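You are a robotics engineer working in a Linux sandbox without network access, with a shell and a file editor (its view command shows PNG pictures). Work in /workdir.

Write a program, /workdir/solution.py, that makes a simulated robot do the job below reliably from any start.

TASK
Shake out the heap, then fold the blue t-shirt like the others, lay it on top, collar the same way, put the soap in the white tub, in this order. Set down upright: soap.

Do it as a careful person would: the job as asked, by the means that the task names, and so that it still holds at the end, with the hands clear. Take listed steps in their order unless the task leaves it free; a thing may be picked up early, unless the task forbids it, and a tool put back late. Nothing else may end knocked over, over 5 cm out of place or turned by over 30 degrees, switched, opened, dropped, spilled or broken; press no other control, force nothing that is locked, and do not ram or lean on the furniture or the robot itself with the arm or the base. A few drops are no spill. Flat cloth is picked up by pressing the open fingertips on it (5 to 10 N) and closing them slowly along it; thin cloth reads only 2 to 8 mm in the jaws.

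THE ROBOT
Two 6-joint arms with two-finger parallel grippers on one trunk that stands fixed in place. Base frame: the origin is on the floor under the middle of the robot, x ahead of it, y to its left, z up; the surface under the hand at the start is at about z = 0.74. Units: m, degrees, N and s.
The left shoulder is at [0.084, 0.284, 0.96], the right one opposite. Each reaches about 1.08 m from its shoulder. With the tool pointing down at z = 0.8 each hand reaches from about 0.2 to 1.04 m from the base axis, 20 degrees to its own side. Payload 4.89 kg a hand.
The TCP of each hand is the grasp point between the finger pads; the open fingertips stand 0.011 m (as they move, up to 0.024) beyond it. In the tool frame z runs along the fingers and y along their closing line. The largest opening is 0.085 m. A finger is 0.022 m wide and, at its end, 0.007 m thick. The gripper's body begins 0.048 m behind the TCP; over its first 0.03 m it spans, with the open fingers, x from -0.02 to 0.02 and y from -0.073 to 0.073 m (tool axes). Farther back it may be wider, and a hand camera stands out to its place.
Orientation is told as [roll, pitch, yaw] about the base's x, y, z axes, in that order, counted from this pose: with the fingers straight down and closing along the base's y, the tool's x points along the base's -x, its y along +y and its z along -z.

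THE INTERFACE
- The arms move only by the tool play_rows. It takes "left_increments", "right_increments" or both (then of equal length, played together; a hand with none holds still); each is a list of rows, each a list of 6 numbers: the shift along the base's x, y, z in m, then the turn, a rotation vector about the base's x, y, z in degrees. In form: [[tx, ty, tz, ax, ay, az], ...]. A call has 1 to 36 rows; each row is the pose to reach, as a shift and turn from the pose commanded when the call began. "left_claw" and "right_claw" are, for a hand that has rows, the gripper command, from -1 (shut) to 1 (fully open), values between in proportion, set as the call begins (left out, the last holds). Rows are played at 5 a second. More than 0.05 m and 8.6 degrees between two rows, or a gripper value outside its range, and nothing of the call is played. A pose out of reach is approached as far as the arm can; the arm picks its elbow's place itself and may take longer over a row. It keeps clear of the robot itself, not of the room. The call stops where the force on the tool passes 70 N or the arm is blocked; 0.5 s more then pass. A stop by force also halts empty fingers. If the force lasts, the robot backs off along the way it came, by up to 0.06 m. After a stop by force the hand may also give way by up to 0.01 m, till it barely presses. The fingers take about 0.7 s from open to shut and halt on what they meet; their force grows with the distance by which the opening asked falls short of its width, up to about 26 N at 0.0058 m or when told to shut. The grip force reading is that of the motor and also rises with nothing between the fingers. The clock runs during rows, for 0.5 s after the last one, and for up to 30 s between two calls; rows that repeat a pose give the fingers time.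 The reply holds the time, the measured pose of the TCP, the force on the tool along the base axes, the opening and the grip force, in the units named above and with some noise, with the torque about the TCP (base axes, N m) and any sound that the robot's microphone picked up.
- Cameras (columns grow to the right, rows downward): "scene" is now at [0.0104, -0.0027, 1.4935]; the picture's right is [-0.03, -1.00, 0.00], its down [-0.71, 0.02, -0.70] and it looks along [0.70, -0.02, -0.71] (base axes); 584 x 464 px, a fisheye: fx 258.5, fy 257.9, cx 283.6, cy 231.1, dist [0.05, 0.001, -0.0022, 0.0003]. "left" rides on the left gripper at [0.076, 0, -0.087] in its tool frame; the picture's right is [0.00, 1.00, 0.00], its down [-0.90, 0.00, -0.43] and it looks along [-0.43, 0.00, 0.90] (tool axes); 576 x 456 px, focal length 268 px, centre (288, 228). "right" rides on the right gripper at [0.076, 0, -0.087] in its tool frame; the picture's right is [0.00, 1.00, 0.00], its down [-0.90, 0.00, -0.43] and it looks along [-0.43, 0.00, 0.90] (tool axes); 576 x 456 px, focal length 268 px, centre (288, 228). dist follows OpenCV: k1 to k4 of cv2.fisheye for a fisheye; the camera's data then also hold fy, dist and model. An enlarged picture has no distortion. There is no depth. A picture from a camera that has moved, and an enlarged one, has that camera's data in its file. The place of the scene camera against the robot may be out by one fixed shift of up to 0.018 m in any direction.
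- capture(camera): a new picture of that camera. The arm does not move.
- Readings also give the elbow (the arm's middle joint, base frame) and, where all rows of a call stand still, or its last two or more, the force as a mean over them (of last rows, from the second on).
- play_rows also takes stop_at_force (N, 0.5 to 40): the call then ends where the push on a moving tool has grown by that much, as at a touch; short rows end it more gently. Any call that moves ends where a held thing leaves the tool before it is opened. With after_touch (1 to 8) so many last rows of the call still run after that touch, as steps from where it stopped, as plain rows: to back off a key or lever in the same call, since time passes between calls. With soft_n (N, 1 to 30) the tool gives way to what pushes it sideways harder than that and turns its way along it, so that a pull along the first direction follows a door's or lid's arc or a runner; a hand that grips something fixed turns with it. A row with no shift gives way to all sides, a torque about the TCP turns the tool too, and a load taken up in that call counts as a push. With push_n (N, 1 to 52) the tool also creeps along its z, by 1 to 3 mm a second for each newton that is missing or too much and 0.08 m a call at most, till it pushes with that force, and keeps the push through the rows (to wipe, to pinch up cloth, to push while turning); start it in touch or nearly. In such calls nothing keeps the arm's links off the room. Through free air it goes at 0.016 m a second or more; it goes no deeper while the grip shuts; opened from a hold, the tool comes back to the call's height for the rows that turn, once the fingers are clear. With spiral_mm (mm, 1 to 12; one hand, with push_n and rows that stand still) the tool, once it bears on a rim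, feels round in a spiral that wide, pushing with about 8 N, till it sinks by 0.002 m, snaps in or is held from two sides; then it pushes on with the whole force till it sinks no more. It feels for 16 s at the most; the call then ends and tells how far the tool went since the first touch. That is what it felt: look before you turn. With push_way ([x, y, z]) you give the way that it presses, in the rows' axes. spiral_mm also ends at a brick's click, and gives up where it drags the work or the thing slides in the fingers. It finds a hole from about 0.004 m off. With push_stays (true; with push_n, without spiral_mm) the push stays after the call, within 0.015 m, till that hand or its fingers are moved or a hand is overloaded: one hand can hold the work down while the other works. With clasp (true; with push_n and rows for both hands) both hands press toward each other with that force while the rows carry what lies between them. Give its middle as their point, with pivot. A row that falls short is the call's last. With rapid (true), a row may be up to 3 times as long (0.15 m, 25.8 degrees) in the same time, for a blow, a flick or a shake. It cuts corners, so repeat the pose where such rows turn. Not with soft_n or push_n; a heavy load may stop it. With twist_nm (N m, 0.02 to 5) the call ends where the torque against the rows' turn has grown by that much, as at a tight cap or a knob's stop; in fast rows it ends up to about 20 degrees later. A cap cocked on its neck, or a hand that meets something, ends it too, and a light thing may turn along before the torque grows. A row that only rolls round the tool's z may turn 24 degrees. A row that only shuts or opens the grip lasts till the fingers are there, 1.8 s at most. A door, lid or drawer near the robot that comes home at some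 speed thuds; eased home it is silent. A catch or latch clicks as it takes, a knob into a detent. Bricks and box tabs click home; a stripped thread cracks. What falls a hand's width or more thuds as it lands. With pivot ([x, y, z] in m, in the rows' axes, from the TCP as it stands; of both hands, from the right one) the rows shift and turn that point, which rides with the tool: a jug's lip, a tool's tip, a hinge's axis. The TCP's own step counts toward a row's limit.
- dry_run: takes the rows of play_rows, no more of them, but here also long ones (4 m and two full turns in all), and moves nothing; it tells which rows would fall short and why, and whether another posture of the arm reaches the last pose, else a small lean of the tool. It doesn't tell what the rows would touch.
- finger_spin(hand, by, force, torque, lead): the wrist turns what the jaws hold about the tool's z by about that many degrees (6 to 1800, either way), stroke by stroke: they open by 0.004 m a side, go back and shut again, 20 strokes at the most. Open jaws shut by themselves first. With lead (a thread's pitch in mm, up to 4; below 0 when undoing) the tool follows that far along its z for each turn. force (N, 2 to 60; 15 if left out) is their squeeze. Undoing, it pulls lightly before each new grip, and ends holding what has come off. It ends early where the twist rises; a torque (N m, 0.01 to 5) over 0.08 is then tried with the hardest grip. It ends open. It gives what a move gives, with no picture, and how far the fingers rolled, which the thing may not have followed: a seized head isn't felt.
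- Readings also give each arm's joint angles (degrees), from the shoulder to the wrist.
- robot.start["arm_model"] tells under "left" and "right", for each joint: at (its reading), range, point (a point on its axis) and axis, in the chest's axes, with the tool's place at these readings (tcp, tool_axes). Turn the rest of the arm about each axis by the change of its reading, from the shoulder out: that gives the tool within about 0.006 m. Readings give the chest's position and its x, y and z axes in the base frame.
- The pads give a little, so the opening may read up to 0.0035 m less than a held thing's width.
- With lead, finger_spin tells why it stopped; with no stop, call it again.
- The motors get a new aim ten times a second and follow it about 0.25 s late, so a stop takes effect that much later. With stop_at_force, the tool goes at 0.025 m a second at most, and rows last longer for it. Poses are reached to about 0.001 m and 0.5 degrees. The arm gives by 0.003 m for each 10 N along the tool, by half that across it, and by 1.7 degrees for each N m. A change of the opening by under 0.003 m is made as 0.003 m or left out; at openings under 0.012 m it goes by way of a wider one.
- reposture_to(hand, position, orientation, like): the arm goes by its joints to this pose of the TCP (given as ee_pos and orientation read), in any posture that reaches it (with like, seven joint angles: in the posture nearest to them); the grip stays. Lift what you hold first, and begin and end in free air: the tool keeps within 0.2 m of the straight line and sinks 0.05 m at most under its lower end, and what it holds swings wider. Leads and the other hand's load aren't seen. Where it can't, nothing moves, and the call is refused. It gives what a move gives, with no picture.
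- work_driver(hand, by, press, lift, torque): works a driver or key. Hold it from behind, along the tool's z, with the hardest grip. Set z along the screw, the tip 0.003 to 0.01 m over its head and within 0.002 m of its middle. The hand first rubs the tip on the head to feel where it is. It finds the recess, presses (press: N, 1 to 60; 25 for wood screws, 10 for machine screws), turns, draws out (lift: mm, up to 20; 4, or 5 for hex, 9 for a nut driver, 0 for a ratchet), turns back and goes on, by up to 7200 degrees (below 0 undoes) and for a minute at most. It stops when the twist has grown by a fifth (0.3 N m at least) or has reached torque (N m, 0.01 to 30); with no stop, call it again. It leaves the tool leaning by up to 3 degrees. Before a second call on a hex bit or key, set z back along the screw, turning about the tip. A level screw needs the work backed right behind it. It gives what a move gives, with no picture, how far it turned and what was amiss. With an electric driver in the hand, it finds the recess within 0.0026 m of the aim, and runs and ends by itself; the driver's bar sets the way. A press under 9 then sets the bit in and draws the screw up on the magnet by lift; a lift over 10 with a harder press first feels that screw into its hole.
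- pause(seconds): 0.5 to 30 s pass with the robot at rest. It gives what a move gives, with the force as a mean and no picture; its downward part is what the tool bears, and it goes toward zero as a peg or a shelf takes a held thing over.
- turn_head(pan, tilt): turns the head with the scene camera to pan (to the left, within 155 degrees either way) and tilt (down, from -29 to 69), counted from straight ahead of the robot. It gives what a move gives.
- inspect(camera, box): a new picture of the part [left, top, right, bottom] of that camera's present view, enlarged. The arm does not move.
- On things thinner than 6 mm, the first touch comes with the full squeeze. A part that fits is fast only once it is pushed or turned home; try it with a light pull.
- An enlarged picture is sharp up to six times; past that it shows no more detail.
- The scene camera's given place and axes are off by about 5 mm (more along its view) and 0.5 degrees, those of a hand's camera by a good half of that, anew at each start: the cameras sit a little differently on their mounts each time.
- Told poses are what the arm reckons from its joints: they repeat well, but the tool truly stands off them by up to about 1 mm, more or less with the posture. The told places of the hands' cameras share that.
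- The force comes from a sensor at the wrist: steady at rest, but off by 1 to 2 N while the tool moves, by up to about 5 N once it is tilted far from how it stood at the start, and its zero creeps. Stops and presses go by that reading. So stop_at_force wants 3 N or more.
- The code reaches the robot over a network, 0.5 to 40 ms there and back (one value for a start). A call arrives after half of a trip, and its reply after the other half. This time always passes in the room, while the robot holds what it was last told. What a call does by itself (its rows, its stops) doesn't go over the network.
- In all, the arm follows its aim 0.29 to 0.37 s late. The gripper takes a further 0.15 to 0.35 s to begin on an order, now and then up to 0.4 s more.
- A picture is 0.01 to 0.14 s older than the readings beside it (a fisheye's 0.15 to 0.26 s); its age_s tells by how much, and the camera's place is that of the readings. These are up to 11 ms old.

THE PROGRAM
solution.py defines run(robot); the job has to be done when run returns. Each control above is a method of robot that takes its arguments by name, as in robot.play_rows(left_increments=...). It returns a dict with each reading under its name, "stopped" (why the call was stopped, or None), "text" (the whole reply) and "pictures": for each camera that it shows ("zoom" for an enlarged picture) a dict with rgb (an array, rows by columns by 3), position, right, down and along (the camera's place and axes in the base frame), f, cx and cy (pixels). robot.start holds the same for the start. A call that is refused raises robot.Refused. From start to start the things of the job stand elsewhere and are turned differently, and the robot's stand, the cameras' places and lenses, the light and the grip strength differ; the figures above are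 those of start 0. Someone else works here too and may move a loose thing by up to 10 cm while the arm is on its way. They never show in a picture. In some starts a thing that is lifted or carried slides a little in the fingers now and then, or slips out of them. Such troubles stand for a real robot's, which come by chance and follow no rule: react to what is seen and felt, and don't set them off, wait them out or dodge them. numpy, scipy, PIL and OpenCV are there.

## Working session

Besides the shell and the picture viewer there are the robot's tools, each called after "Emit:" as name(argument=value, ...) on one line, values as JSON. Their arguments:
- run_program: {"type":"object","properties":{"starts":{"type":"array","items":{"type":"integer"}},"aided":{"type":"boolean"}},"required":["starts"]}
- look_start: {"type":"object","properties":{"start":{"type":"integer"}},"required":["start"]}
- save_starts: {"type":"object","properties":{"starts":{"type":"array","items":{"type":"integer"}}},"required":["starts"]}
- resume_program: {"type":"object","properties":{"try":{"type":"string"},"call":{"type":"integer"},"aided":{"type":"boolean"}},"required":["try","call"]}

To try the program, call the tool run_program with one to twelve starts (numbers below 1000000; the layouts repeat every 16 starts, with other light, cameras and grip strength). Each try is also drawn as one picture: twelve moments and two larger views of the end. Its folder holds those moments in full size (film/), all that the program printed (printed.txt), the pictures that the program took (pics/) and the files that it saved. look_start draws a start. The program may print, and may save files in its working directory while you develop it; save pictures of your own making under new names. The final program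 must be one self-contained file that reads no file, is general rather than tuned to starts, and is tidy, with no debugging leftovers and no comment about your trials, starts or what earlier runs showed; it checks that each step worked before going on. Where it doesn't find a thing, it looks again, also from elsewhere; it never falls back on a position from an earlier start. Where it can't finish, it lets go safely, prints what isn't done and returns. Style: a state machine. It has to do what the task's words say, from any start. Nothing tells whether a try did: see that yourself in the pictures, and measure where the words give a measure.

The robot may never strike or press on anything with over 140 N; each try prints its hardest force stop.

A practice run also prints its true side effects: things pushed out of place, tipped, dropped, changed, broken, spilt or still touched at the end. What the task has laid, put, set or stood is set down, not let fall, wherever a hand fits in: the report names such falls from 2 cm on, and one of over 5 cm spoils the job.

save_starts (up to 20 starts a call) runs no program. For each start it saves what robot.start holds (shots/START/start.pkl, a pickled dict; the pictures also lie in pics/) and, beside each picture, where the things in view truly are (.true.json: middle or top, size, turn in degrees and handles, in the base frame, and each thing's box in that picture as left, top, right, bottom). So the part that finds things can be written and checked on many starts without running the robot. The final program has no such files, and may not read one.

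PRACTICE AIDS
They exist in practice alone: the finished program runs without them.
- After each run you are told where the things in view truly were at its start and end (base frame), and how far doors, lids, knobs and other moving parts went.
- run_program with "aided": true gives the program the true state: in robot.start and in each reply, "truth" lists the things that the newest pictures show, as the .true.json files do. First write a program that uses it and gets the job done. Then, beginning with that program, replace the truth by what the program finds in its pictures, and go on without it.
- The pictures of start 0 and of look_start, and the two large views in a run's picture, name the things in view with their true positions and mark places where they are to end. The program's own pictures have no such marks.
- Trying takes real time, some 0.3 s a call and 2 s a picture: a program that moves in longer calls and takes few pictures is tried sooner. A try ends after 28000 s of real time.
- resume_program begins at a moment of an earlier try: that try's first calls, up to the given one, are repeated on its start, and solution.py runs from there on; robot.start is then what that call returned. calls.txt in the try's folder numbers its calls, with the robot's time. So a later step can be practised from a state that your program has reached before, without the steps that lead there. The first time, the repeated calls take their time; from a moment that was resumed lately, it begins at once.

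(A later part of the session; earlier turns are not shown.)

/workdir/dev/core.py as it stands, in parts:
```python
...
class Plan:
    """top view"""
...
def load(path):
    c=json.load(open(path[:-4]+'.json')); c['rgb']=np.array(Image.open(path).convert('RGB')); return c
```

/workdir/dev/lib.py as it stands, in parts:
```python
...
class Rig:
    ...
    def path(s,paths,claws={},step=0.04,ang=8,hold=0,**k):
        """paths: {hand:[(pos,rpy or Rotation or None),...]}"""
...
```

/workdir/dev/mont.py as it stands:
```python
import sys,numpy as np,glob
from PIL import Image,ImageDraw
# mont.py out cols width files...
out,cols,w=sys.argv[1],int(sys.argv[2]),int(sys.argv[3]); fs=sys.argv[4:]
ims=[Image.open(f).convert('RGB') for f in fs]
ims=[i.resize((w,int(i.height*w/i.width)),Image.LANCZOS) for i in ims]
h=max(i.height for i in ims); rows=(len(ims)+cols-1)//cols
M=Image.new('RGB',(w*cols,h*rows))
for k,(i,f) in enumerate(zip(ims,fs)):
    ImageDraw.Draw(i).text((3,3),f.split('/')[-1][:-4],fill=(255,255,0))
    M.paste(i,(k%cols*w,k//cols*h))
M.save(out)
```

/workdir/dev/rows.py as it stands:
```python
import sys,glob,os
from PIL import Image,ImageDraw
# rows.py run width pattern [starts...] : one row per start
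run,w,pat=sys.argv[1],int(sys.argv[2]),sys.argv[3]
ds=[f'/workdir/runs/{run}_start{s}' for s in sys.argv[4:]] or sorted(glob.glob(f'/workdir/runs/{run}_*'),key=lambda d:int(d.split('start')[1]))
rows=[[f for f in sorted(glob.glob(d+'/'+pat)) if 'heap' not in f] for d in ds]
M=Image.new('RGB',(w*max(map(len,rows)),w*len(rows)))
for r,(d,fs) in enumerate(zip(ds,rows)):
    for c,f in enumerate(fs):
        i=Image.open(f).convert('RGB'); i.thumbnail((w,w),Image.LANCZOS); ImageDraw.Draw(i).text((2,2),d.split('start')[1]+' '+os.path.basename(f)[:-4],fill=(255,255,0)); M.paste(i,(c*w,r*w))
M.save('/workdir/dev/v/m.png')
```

View /workdir/dev/v/m.png

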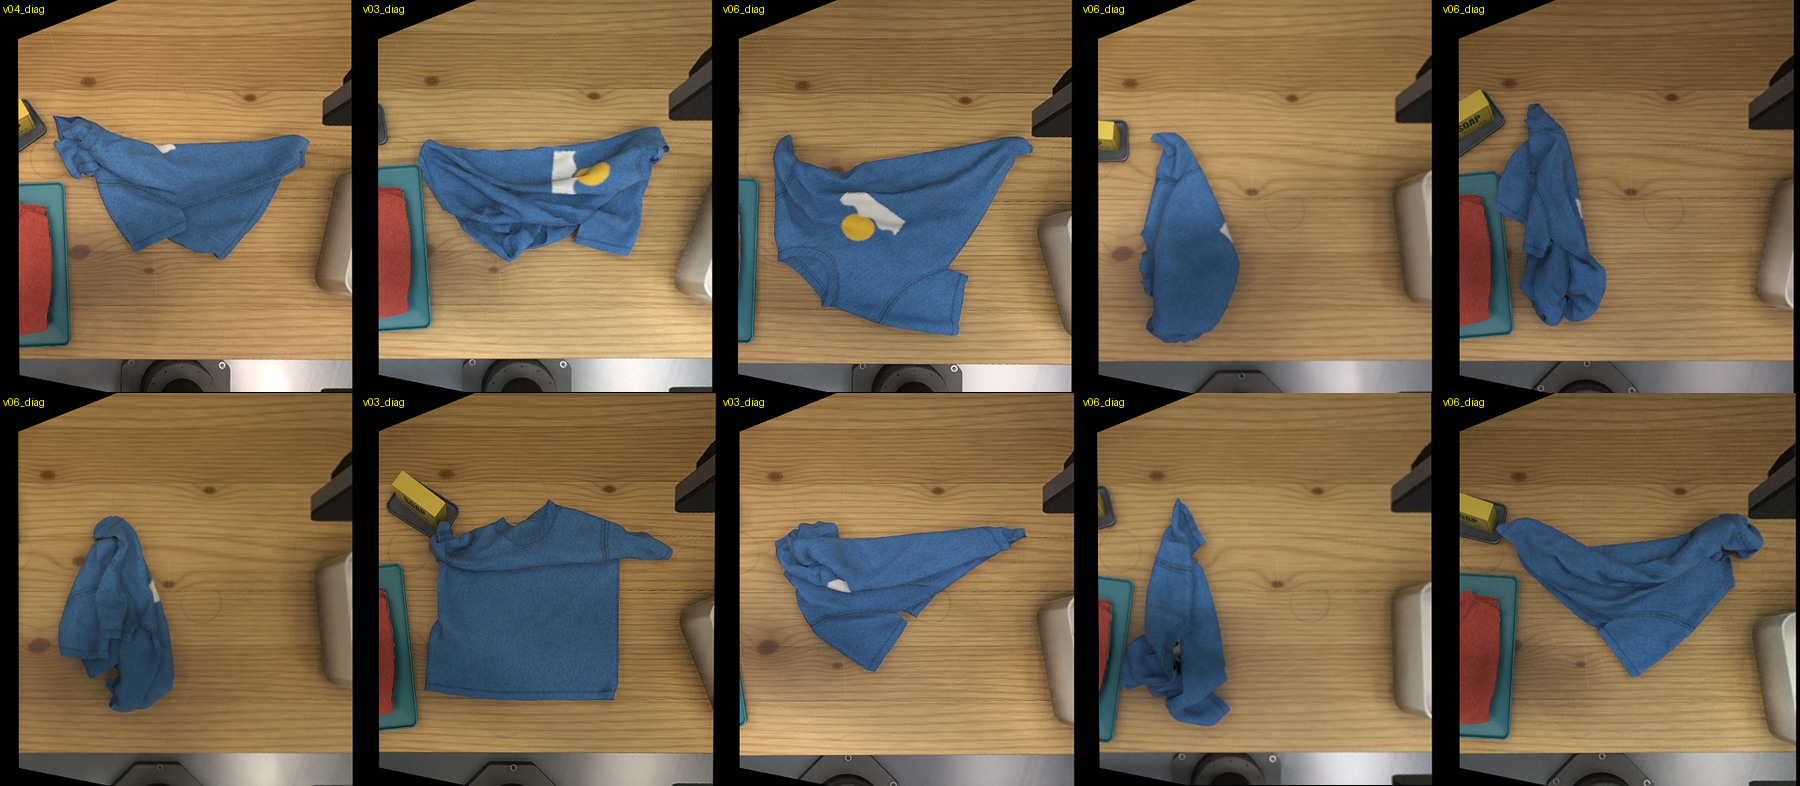

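```bash
cd /workdir; python3 dev/rows.py 006 300 't*.png'; grep -h "" runs/009_start12/log.txt | cut -c1-220 | head -70
```

```text
#2 t3.6 r2 l[0.6799,0.2003,1.2206][-0.3,-0.1,-90.0] F[-0.4,0.4,-0.6] o0.0853 g0.0 r[0.6999,-0.2298,1.1014][0.0,-0.2,89.9] F[-0.5,-0.1,-1.5] o0.0853 g0.0
look 1 heap ([[0.684, 0.135, 0.742], [0.76, 0.153, 0.741], [0.782, 0.032, 0.741], [0.704, 0.203, 0.743]], [0.856, 0.077, 0.741], 0.17)
E 0.5 yc 0.10089689723779027
#6 t6.2 r15 l[0.7695,0.2012,0.7814][0.2,0.3,-96.1] F[-0.5,0.4,0.4] o0.0452 g0.1
#7 t7.4 r18 l[0.7692,0.2008,0.7734][0.3,0.3,-96.1] F[-0.9,0.3,1.4] o0.0452 g0.2
#8 t13.1 r122 l[0.7692,0.2005,0.7708][0.5,0.3,-96.1] F[-1.8,-0.1,6.9] o0.0065 g4.4
#9 t16.6 r52 l[0.6543,0.0254,1.3598][3.7,-17.7,-45.9] F[-0.5,0.5,-1.5] o0.0024 g34.7 r[0.6999,-0.2587,1.1005][0.0,0.3,89.9] F[0.1,-0.7,-0.8] o0.0853 g0.1
#10 t20.6 r49 l[0.6531,0.0247,1.3626][3.7,-17.7,-45.5] F[-0.5,-0.2,-0.7] o0.0024 g34.5
hang length 0.3550000000000001 ([[0.628, -0.007, 1.01], [0.743, -0.016, 0.898], [0.693, 0.096, 0.981], [0.631, 0.05, 1.241]], [0.687, -0.004, 1.186])
#13 t24.5 r59 l[0.6598,0.3015,0.8691][-0.2,-0.1,-45.0] F[-0.6,-0.3,-0.4] o0.0024 g34.8 r[0.6595,-0.0993,1.0509][0.1,-0.2,90.4] F[0.5,0.1,-0.6] o0.0853 g0.0
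look 2 trail ([[0.625, 0.001, 0.744], [0.746, -0.009, 0.741], [0.686, 0.112, 0.741], [0.632, 0.308, 0.746]], [0.683, 0.167, 0.776], 0.28)
tip [ 0.7055    -0.0626031] [-0.03660608  0.99932977]
#16 t26.8 r32 r[0.7053,-0.0425,0.7708][0.0,-0.1,91.8] F[0.7,-0.2,0.6] o0.0452 g0.1
#17 t28.0 r19 r[0.7063,-0.0423,0.7673][-0.3,-0.1,91.8] F[0.3,-0.2,4.4] o0.0456 g0.5
#18 t30.5 r39 r[0.7066,-0.042,0.7695][-0.3,-0.1,92.1] F[2.0,-0.4,7.6] o0.0031 g34.6
#19 t32.1 r23 l[0.6593,0.3013,0.8695][0.0,0.0,-45.1] F[-0.9,0.2,-0.4] o0.05 g0.0
#20 t34.9 r43 l[0.7003,0.4613,1.1007][-0.2,-0.1,-89.6] F[-1.0,0.0,0.2] o0.05 g0.1 r[0.6477,0.1708,1.3553][0.4,-35.8,44.9] F[0.3,-0.9,-2.8] o0.0031 g34.9
#21 t35.9 r10 r[0.6484,0.1699,1.3555][0.4,-35.9,45.0] F[0.2,-0.7,-3.2] o0.0031 g35.2
hang length 0.3950000000000001 ([[0.657, 0.134, 1.158], [0.703, 0.131, 1.264], [0.647, 0.138, 0.968], [0.664, 0.303, 0.916]], [0.649, 0.206, 0.929])
#24 t39.5 r39 l[0.6603,0.3006,1.0507][-0.1,0.0,-90.2] F[-0.1,0.5,-0.1] o0.0853 g0.0 r[0.6604,-0.0988,0.9093][-0.3,-0.1,45.0] F[0.3,1.0,-1.1] o0.0031 g34.8
look 3 trail ([[0.638, -0.048, 0.742], [0.662, -0.152, 0.794], [0.652, 0.119, 0.741], [0.67, 0.295, 0.741]], [0.655, 0.191, 0.745], 0.28)
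tip [0.668     0.2988969] [-0.06607153 -0.99781489]
#27 t41.8 r22 l[0.6666,0.2791,0.7702][-0.2,0.0,-93.7] F[-0.7,0.4,-0.1] o0.0452 g0.1
#28 t43.0 r13 l[0.6663,0.2789,0.7636][-0.1,0.0,-93.7] F[-1.0,0.1,3.3] o0.0452 g0.1
#29 t45.4 r26 l[0.6674,0.279,0.7657][0.1,-0.1,-93.7] F[0.6,0.6,6.0] o0.0037 g34.6
#30 t47.1 r19 r[0.6598,-0.0989,0.9097][-0.3,-0.1,44.7] F[0.1,0.6,-1.7] o0.0503 g0.1
#31 t50.0 r38 l[0.653,0.0249,1.3592][3.5,-17.3,-45.5] F[-0.3,0.4,-1.5] o0.0037 g34.4 r[0.7001,-0.259,1.1012][0.0,0.3,90.2] F[0.2,-0.2,-0.2] o0.0503 g0.0
#32 t51.0 r9 l[0.6529,0.025,1.3591][3.6,-17.3,-45.5] F[-0.4,0.7,-1.6] o0.0037 g34.7
hang length 0.45500000000000007 ([[0.673, 0.044, 1.002], [0.684, -0.1, 0.836], [0.676, 0.051, 0.864], [0.646, 0.034, 1.338]], [0.63, -0.011, 1.099])
#35 t54.4 r33 l[0.6599,0.301,0.9694][0.0,-0.2,-44.8] F[-0.1,0.2,-0.4] o0.0037 g34.5 r[0.66,-0.0984,1.0504][0.0,-0.1,90.2] F[0.2,-1.0,-0.5] o0.0853 g0.0
look 4 trail ([[0.642, 0.096, 0.755], [0.693, -0.066, 0.742], [0.675, 0.078, 0.741], [0.649, 0.313, 0.953]], [0.656, 0.129, 0.781], 0.25)
tip [ 0.6635    -0.0731031] [0.26114032 0.96530085]
#38 t56.6 r22 r[0.669,-0.0537,0.7708][0.2,0.1,74.4] F[0.0,0.6,1.2] o0.0452 g0.4
#39 t57.9 r12 r[0.669,-0.0539,0.7674][0.0,0.0,74.4] F[0.1,0.4,3.5] o0.0452 g0.3
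#40 t59.9 r26 r[0.6698,-0.0536,0.7693][-0.2,-0.4,74.8] F[-0.6,1.5,8.2] o0.0071 g23.0
#41 t61.4 r20 l[0.6595,0.301,0.9695][0.1,-0.2,-44.9] F[-0.6,0.4,0.1] o0.0496 g0.0
#42 t64.9 r46 l[0.7005,0.4599,1.1009][0.1,-0.2,-89.9] F[-0.3,0.4,-0.6] o0.0496 g0.1 r[0.6492,0.1703,1.3552][0.4,-35.3,45.0] F[0.0,-0.6,-3.8] o0.0065 g19.7
#43 t65.9 r8 r[0.6492,0.1703,1.3551][0.4,-35.3,45.0] F[-0.3,-0.8,-3.9] o0.0065 g20.2
hang length 0.44500000000000006 ([[0.689, 0.153, 1.161], [0.662, 0.179, 1.325], [0.74, 0.116, 1.0], [0.603, 0.255, 0.928]], [0.703, 0.179, 0.94])
#46 t70.1 r35 l[0.6599,0.3025,1.0511][-0.5,0.2,-90.4] F[-0.2,0.8,-0.5] o0.0853 g0.1 r[0.6598,-0.0992,0.9597][-0.1,-0.3,44.9] F[0.0,0.6,-1.2] o0.0065 g19.8
look 5 trail ([[0.66, -0.109, 0.743], [0.658, -0.102, 0.918], [0.721, 0.055, 0.741], [0.589, 0.249, 0.747]], [0.694, 0.177, 0.744], 0.31)
tip [0.578     0.2538969] [ 0.77026992 -0.637718  ]
#49 t72.4 r18 l[0.5932,0.241,0.7694][0.1,0.0,-39.6] F[0.0,0.2,0.1] o0.0452 g0.0
#50 t73.6 r12 l[0.5937,0.2409,0.7631][0.1,-0.1,-39.6] F[-0.7,0.5,3.0] o0.0456 g0.1
#51 t76.1 r22 l[0.5941,0.24,0.7654][0.4,-0.2,-39.6] F[-1.7,-0.1,7.2] o0.0041 g34.6
#52 t77.5 r15 r[0.6593,-0.0992,0.9598][-0.1,-0.3,44.9] F[-0.3,0.5,-1.5] o0.0496 g0.0
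#53 t78.8 r12 l[0.5937,0.2406,0.8624][0.4,0.0,-39.6] F[-0.8,0.1,-0.8] o0.0041 g35.2
#54 t80.6 r19 l[0.6001,0.2684,1.1835][0.1,0.0,-44.6] F[-0.3,-0.3,-1.4] o0.0041 g34.5 r[0.5999,-0.0665,1.1832][0.0,-0.2,44.9] F[0.2,-0.1,-1.2] o0.05 g0.1
#55 t83.3 r23 l[0.5995,0.2685,1.1845][-0.5,-0.1,-45.1] F[-0.9,0.3,-0.4] o0.0041 g34.3 r[0.6001,-0.0671,1.1844][-0.1,0.1,44.9] F[0.2,0.3,-1.2] o0.0496 g0.1
#57 t86.7 r30 l[0.8801,0.2685,0.8136][0.2,0.0,-45.1] F[-1.3,0.3,-1.0] o0.0041 g34.7 r[0.8799,-0.0662,0.8132][-0.1,0.2,44.9] F[-0.7,0.0,-0.9] o0.0496 g0.0
#58 t88.3 r14 l[0.8802,0.2686,0.8139][0.2,0.0,-45.0] F[-0.5,0.3,-0.8] o0.0503 g0.1 r[0.8798,-0.0662,0.8146][-0.1,0.2,44.9] F[0.1,0.6,-0.8] o0.05 g0.1
#59 t90.3 r6 l[0.6804,0.1704,1.2211][0.0,0.0,-90.0] F[-0.3,0.4,-0.8] o0.0853 g0.1 r[0.7003,-0.2592,1.1002][0.3,0.0,90.3] F[0.5,0.1,-1.4] o0.0853 g0.0
look 6 diag ([[0.658, 0.254, 0.75], [0.565, 0.208, 0.741], [0.687, 0.265, 0.741], [0.904, 0.287, 0.761]], [0.683, 0.304, 0.774], 0.27)
shoulders [array([0.69783093, 0.29601354]), array([0.77474315, 0.29171787])] 0.07703208114927249
end 1058.348713874817
```

View /workdir/dev/v/m.png

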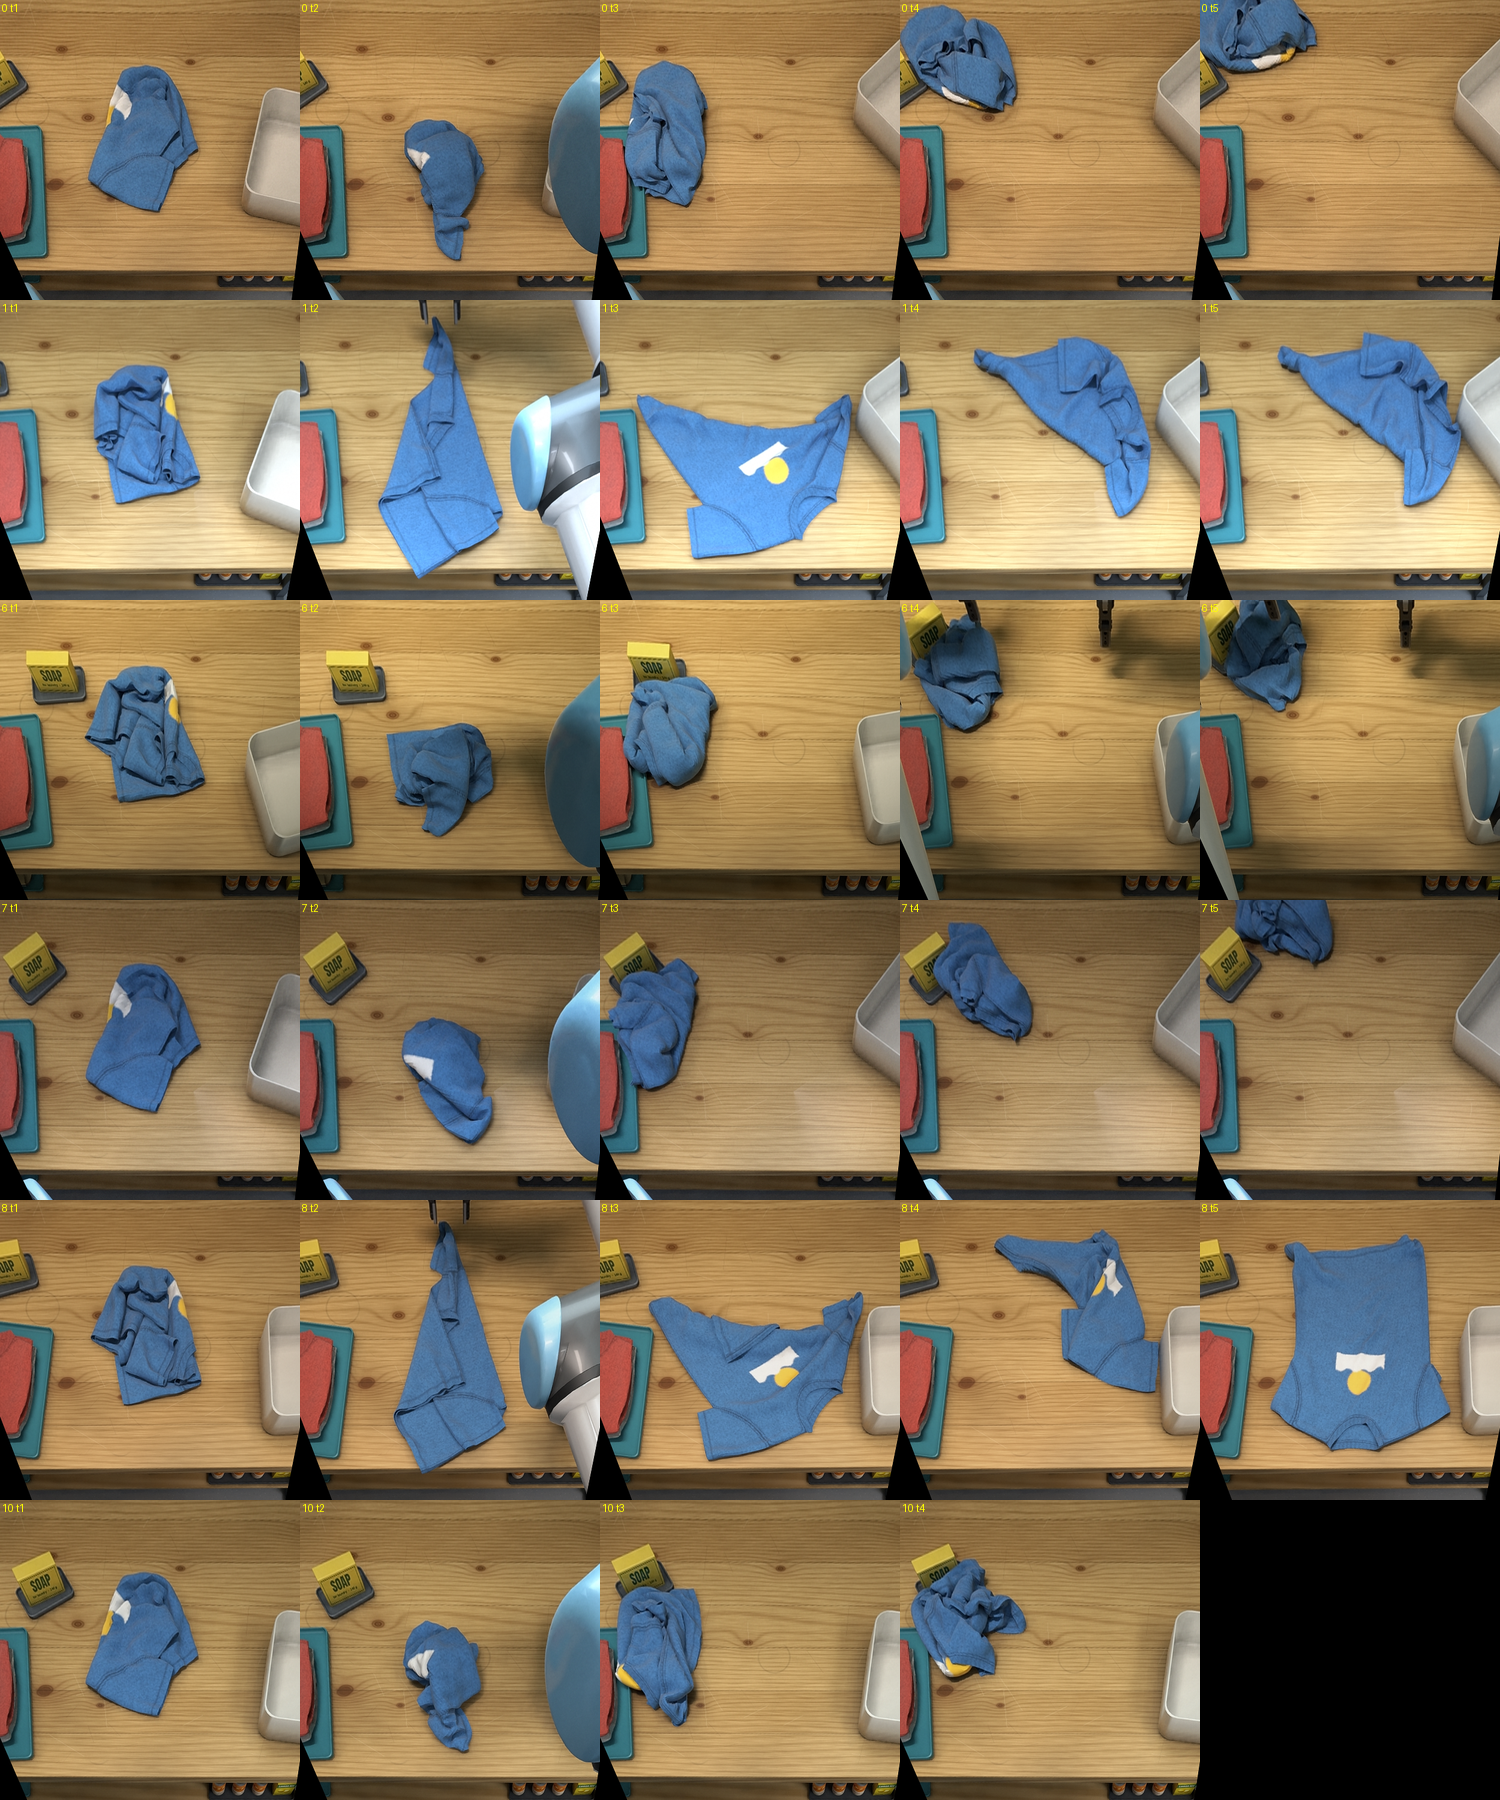

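```bash
cd /workdir; ls shots/0 shots/0/pics; cat > /tmp/heaps.py <<'E'
import sys; sys.path.insert(0,'/workdir/dev')
from core import *
import glob
M=np.zeros((2*230,8*230,3),np.uint8)
for n in range(16):
    f=glob.glob(f'/workdir/shots/{n}/pics/*scene.png')[0]; cam=load(f); T=json.load(open(f[:-4]+'.true.json'))
    T=T if isinstance(T,list) else T.get('things',T)
    t=[t for t in T if t['name']=='blue t-shirt'][0]; c=t['centre']
    pl=Plan(cam,c[0]-0.23,c[0]+0.23,c[1]-0.23,c[1]+0.23,0.01,0.002)
    M[n//8*230:n//8*230+230,n%8*230:n%8*230+230]=pl.rgb[:230,:230]
    print(n,np.round(np.array(t['own_corners'])[:,:2]-c[:2],2).tolist(),np.round(np.array(t['neck'][:2])-c[:2],2),t['top_z'])
Image.fromarray(M).save('/workdir/dev/v/m.png')
E
python3 /tmp/heaps.py
```

```text
shots/0:
pics
start.pkl

shots/0/pics:
000_left.json
000_left.png
000_left.true.json
000_right.json
000_right.png
000_right.true.json
000_scene.json
000_scene.png
000_scene.true.json
0 [[-0.08, 0.01], [-0.01, 0.02], [0.02, -0.1], [-0.06, 0.07]] [ 0.09 -0.05] 0.868
1 [[0.08, -0.0], [0.01, -0.02], [-0.02, 0.1], [0.06, -0.07]] [-0.09  0.05] 0.868
2 [[0.08, -0.0], [0.01, -0.02], [-0.02, 0.1], [0.06, -0.07]] [-0.09  0.05] 0.868
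3 [[0.08, -0.01], [0.01, -0.02], [-0.02, 0.1], [0.06, -0.07]] [-0.09  0.05] 0.868
4 [[0.08, -0.0], [0.01, -0.02], [-0.02, 0.1], [0.06, -0.07]] [-0.09  0.05] 0.868
5 [[-0.08, 0.01], [-0.01, 0.02], [0.02, -0.1], [-0.06, 0.07]] [ 0.09 -0.05] 0.868
6 [[0.08, -0.0], [0.01, -0.02], [-0.02, 0.1], [0.06, -0.07]] [-0.09  0.05] 0.868
7 [[-0.08, 0.01], [-0.01, 0.02], [0.02, -0.1], [-0.06, 0.07]] [ 0.09 -0.05] 0.868
8 [[0.08, -0.0], [0.01, -0.02], [-0.02, 0.1], [0.06, -0.07]] [-0.09  0.05] 0.868
9 [[0.08, -0.0], [0.01, -0.02], [-0.02, 0.1], [0.06, -0.07]] [-0.09  0.05] 0.868
10 [[-0.08, 0.01], [-0.01, 0.02], [0.02, -0.1], [-0.06, 0.07]] [ 0.09 -0.05] 0.868
11 [[-0.08, 0.01], [-0.01, 0.02], [0.02, -0.1], [-0.06, 0.07]] [ 0.09 -0.05] 0.868
12 [[-0.08, 0.01], [-0.01, 0.02], [0.02, -0.1], [-0.06, 0.07]] [ 0.09 -0.05] 0.868
13 [[0.08, -0.0], [0.01, -0.02], [-0.02, 0.1], [0.06, -0.07]] [-0.09  0.05] 0.868
14 [[-0.08, 0.0], [-0.01, 0.02], [0.02, -0.1], [-0.06, 0.07]] [ 0.09 -0.05] 0.868
15 [[0.08, -0.0], [0.01, -0.02], [-0.02, 0.1], [0.06, -0.07]] [-0.09  0.05] 0.868
```

View /workdir/dev/v/m.png

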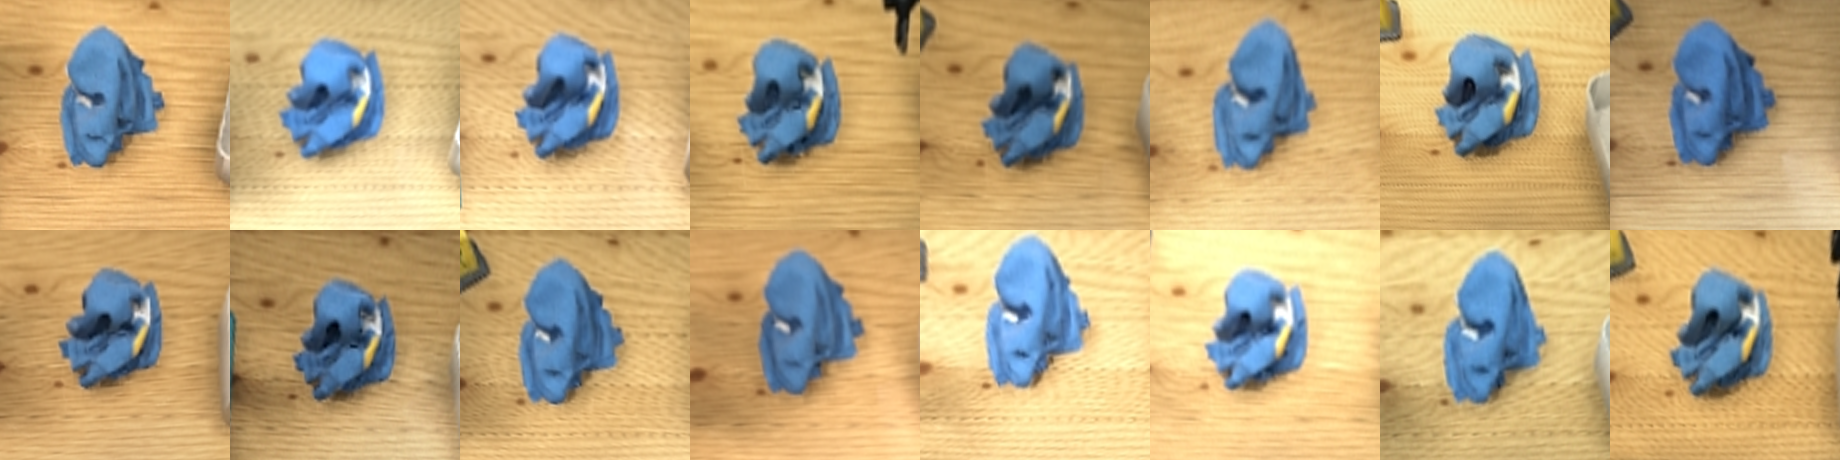

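```bash
cd /workdir; python3 dev/mont.py dev/v/m.png 5 380 runs/012_start4/v0[2-9]*.png runs/012_start4/v1[01]*.png; tail -n +1 runs/012_start4/calls.txt | sed -n 60,112p | cut -c1-150
```

```text
60 98.2 s inspect
61 98.3 s capture
62 98.3 s inspect
63 101.0 s play_rows
64 102.3 s play_rows
65 107.9 s play_rows
66 111.9 s play_rows
67 112.0 s capture
68 112.0 s inspect
69 113.7 s play_rows
70 115.2 s play_rows
71 117.4 s play_rows
72 117.5 s capture
73 117.5 s inspect
74 120.0 s play_rows
75 121.3 s play_rows
76 123.5 s play_rows
77 126.7 s play_rows
78 126.7 s capture
79 126.8 s inspect
80 128.4 s play_rows
81 130.7 s play_rows
82 133.1 s play_rows
83 133.1 s capture
84 133.2 s inspect
85 136.4 s play_rows
86 137.7 s play_rows
87 139.3 s play_rows
88 143.7 s play_rows
89 143.7 s capture
90 143.8 s inspect
91 145.3 s play_rows
92 147.6 s play_rows
93 150.5 s play_rows
94 150.6 s capture
95 150.6 s inspect
96 153.2 s play_rows
97 154.4 s play_rows
98 158.0 s play_rows
99 160.8 s play_rows
100 160.9 s capture
101 160.9 s inspect
102 166.8 s play_rows
103 169.7 s play_rows
104 170.5 s play_rows
105 172.0 s play_rows
106 172.0 s capture
107 172.0 s inspect
108 174.1 s play_rows
109 175.3 s play_rows
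110 180.9 s play_rows
111 182.1 s play_rows
112 183.7 s play_rows
```

View /workdir/dev/v/m.png

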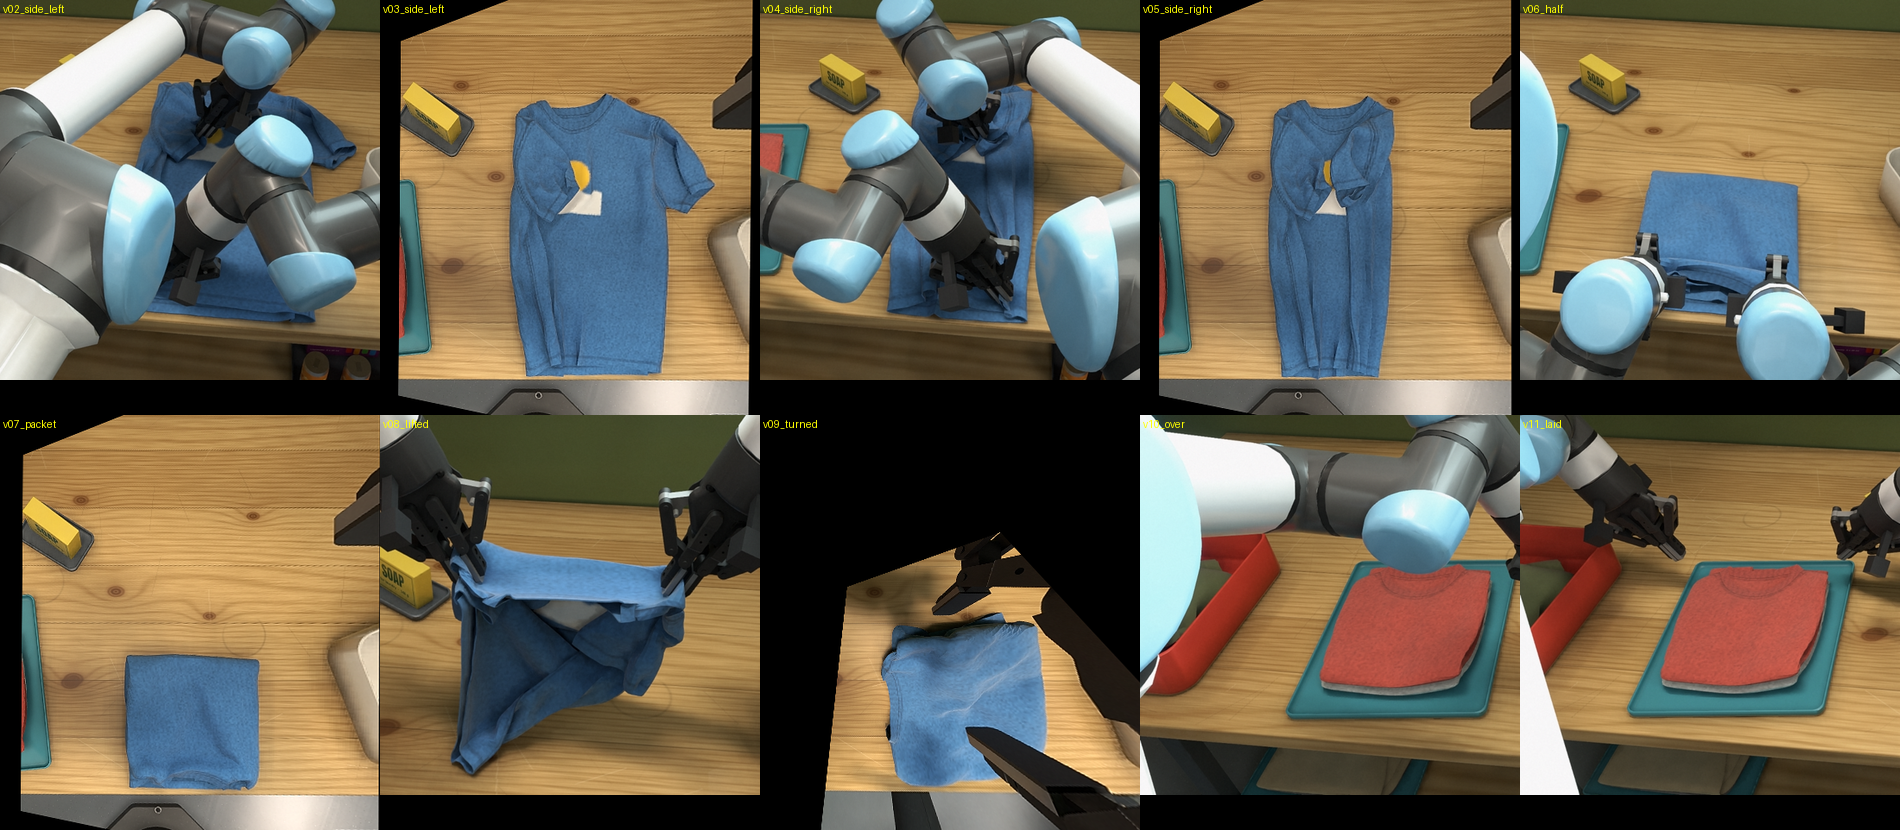

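```bash
cd /workdir; python3 dev/rows.py 009 250 'v0[2-7]*.png' 0 1 2 3 5 8 9 11
```

```text
(no output)
```

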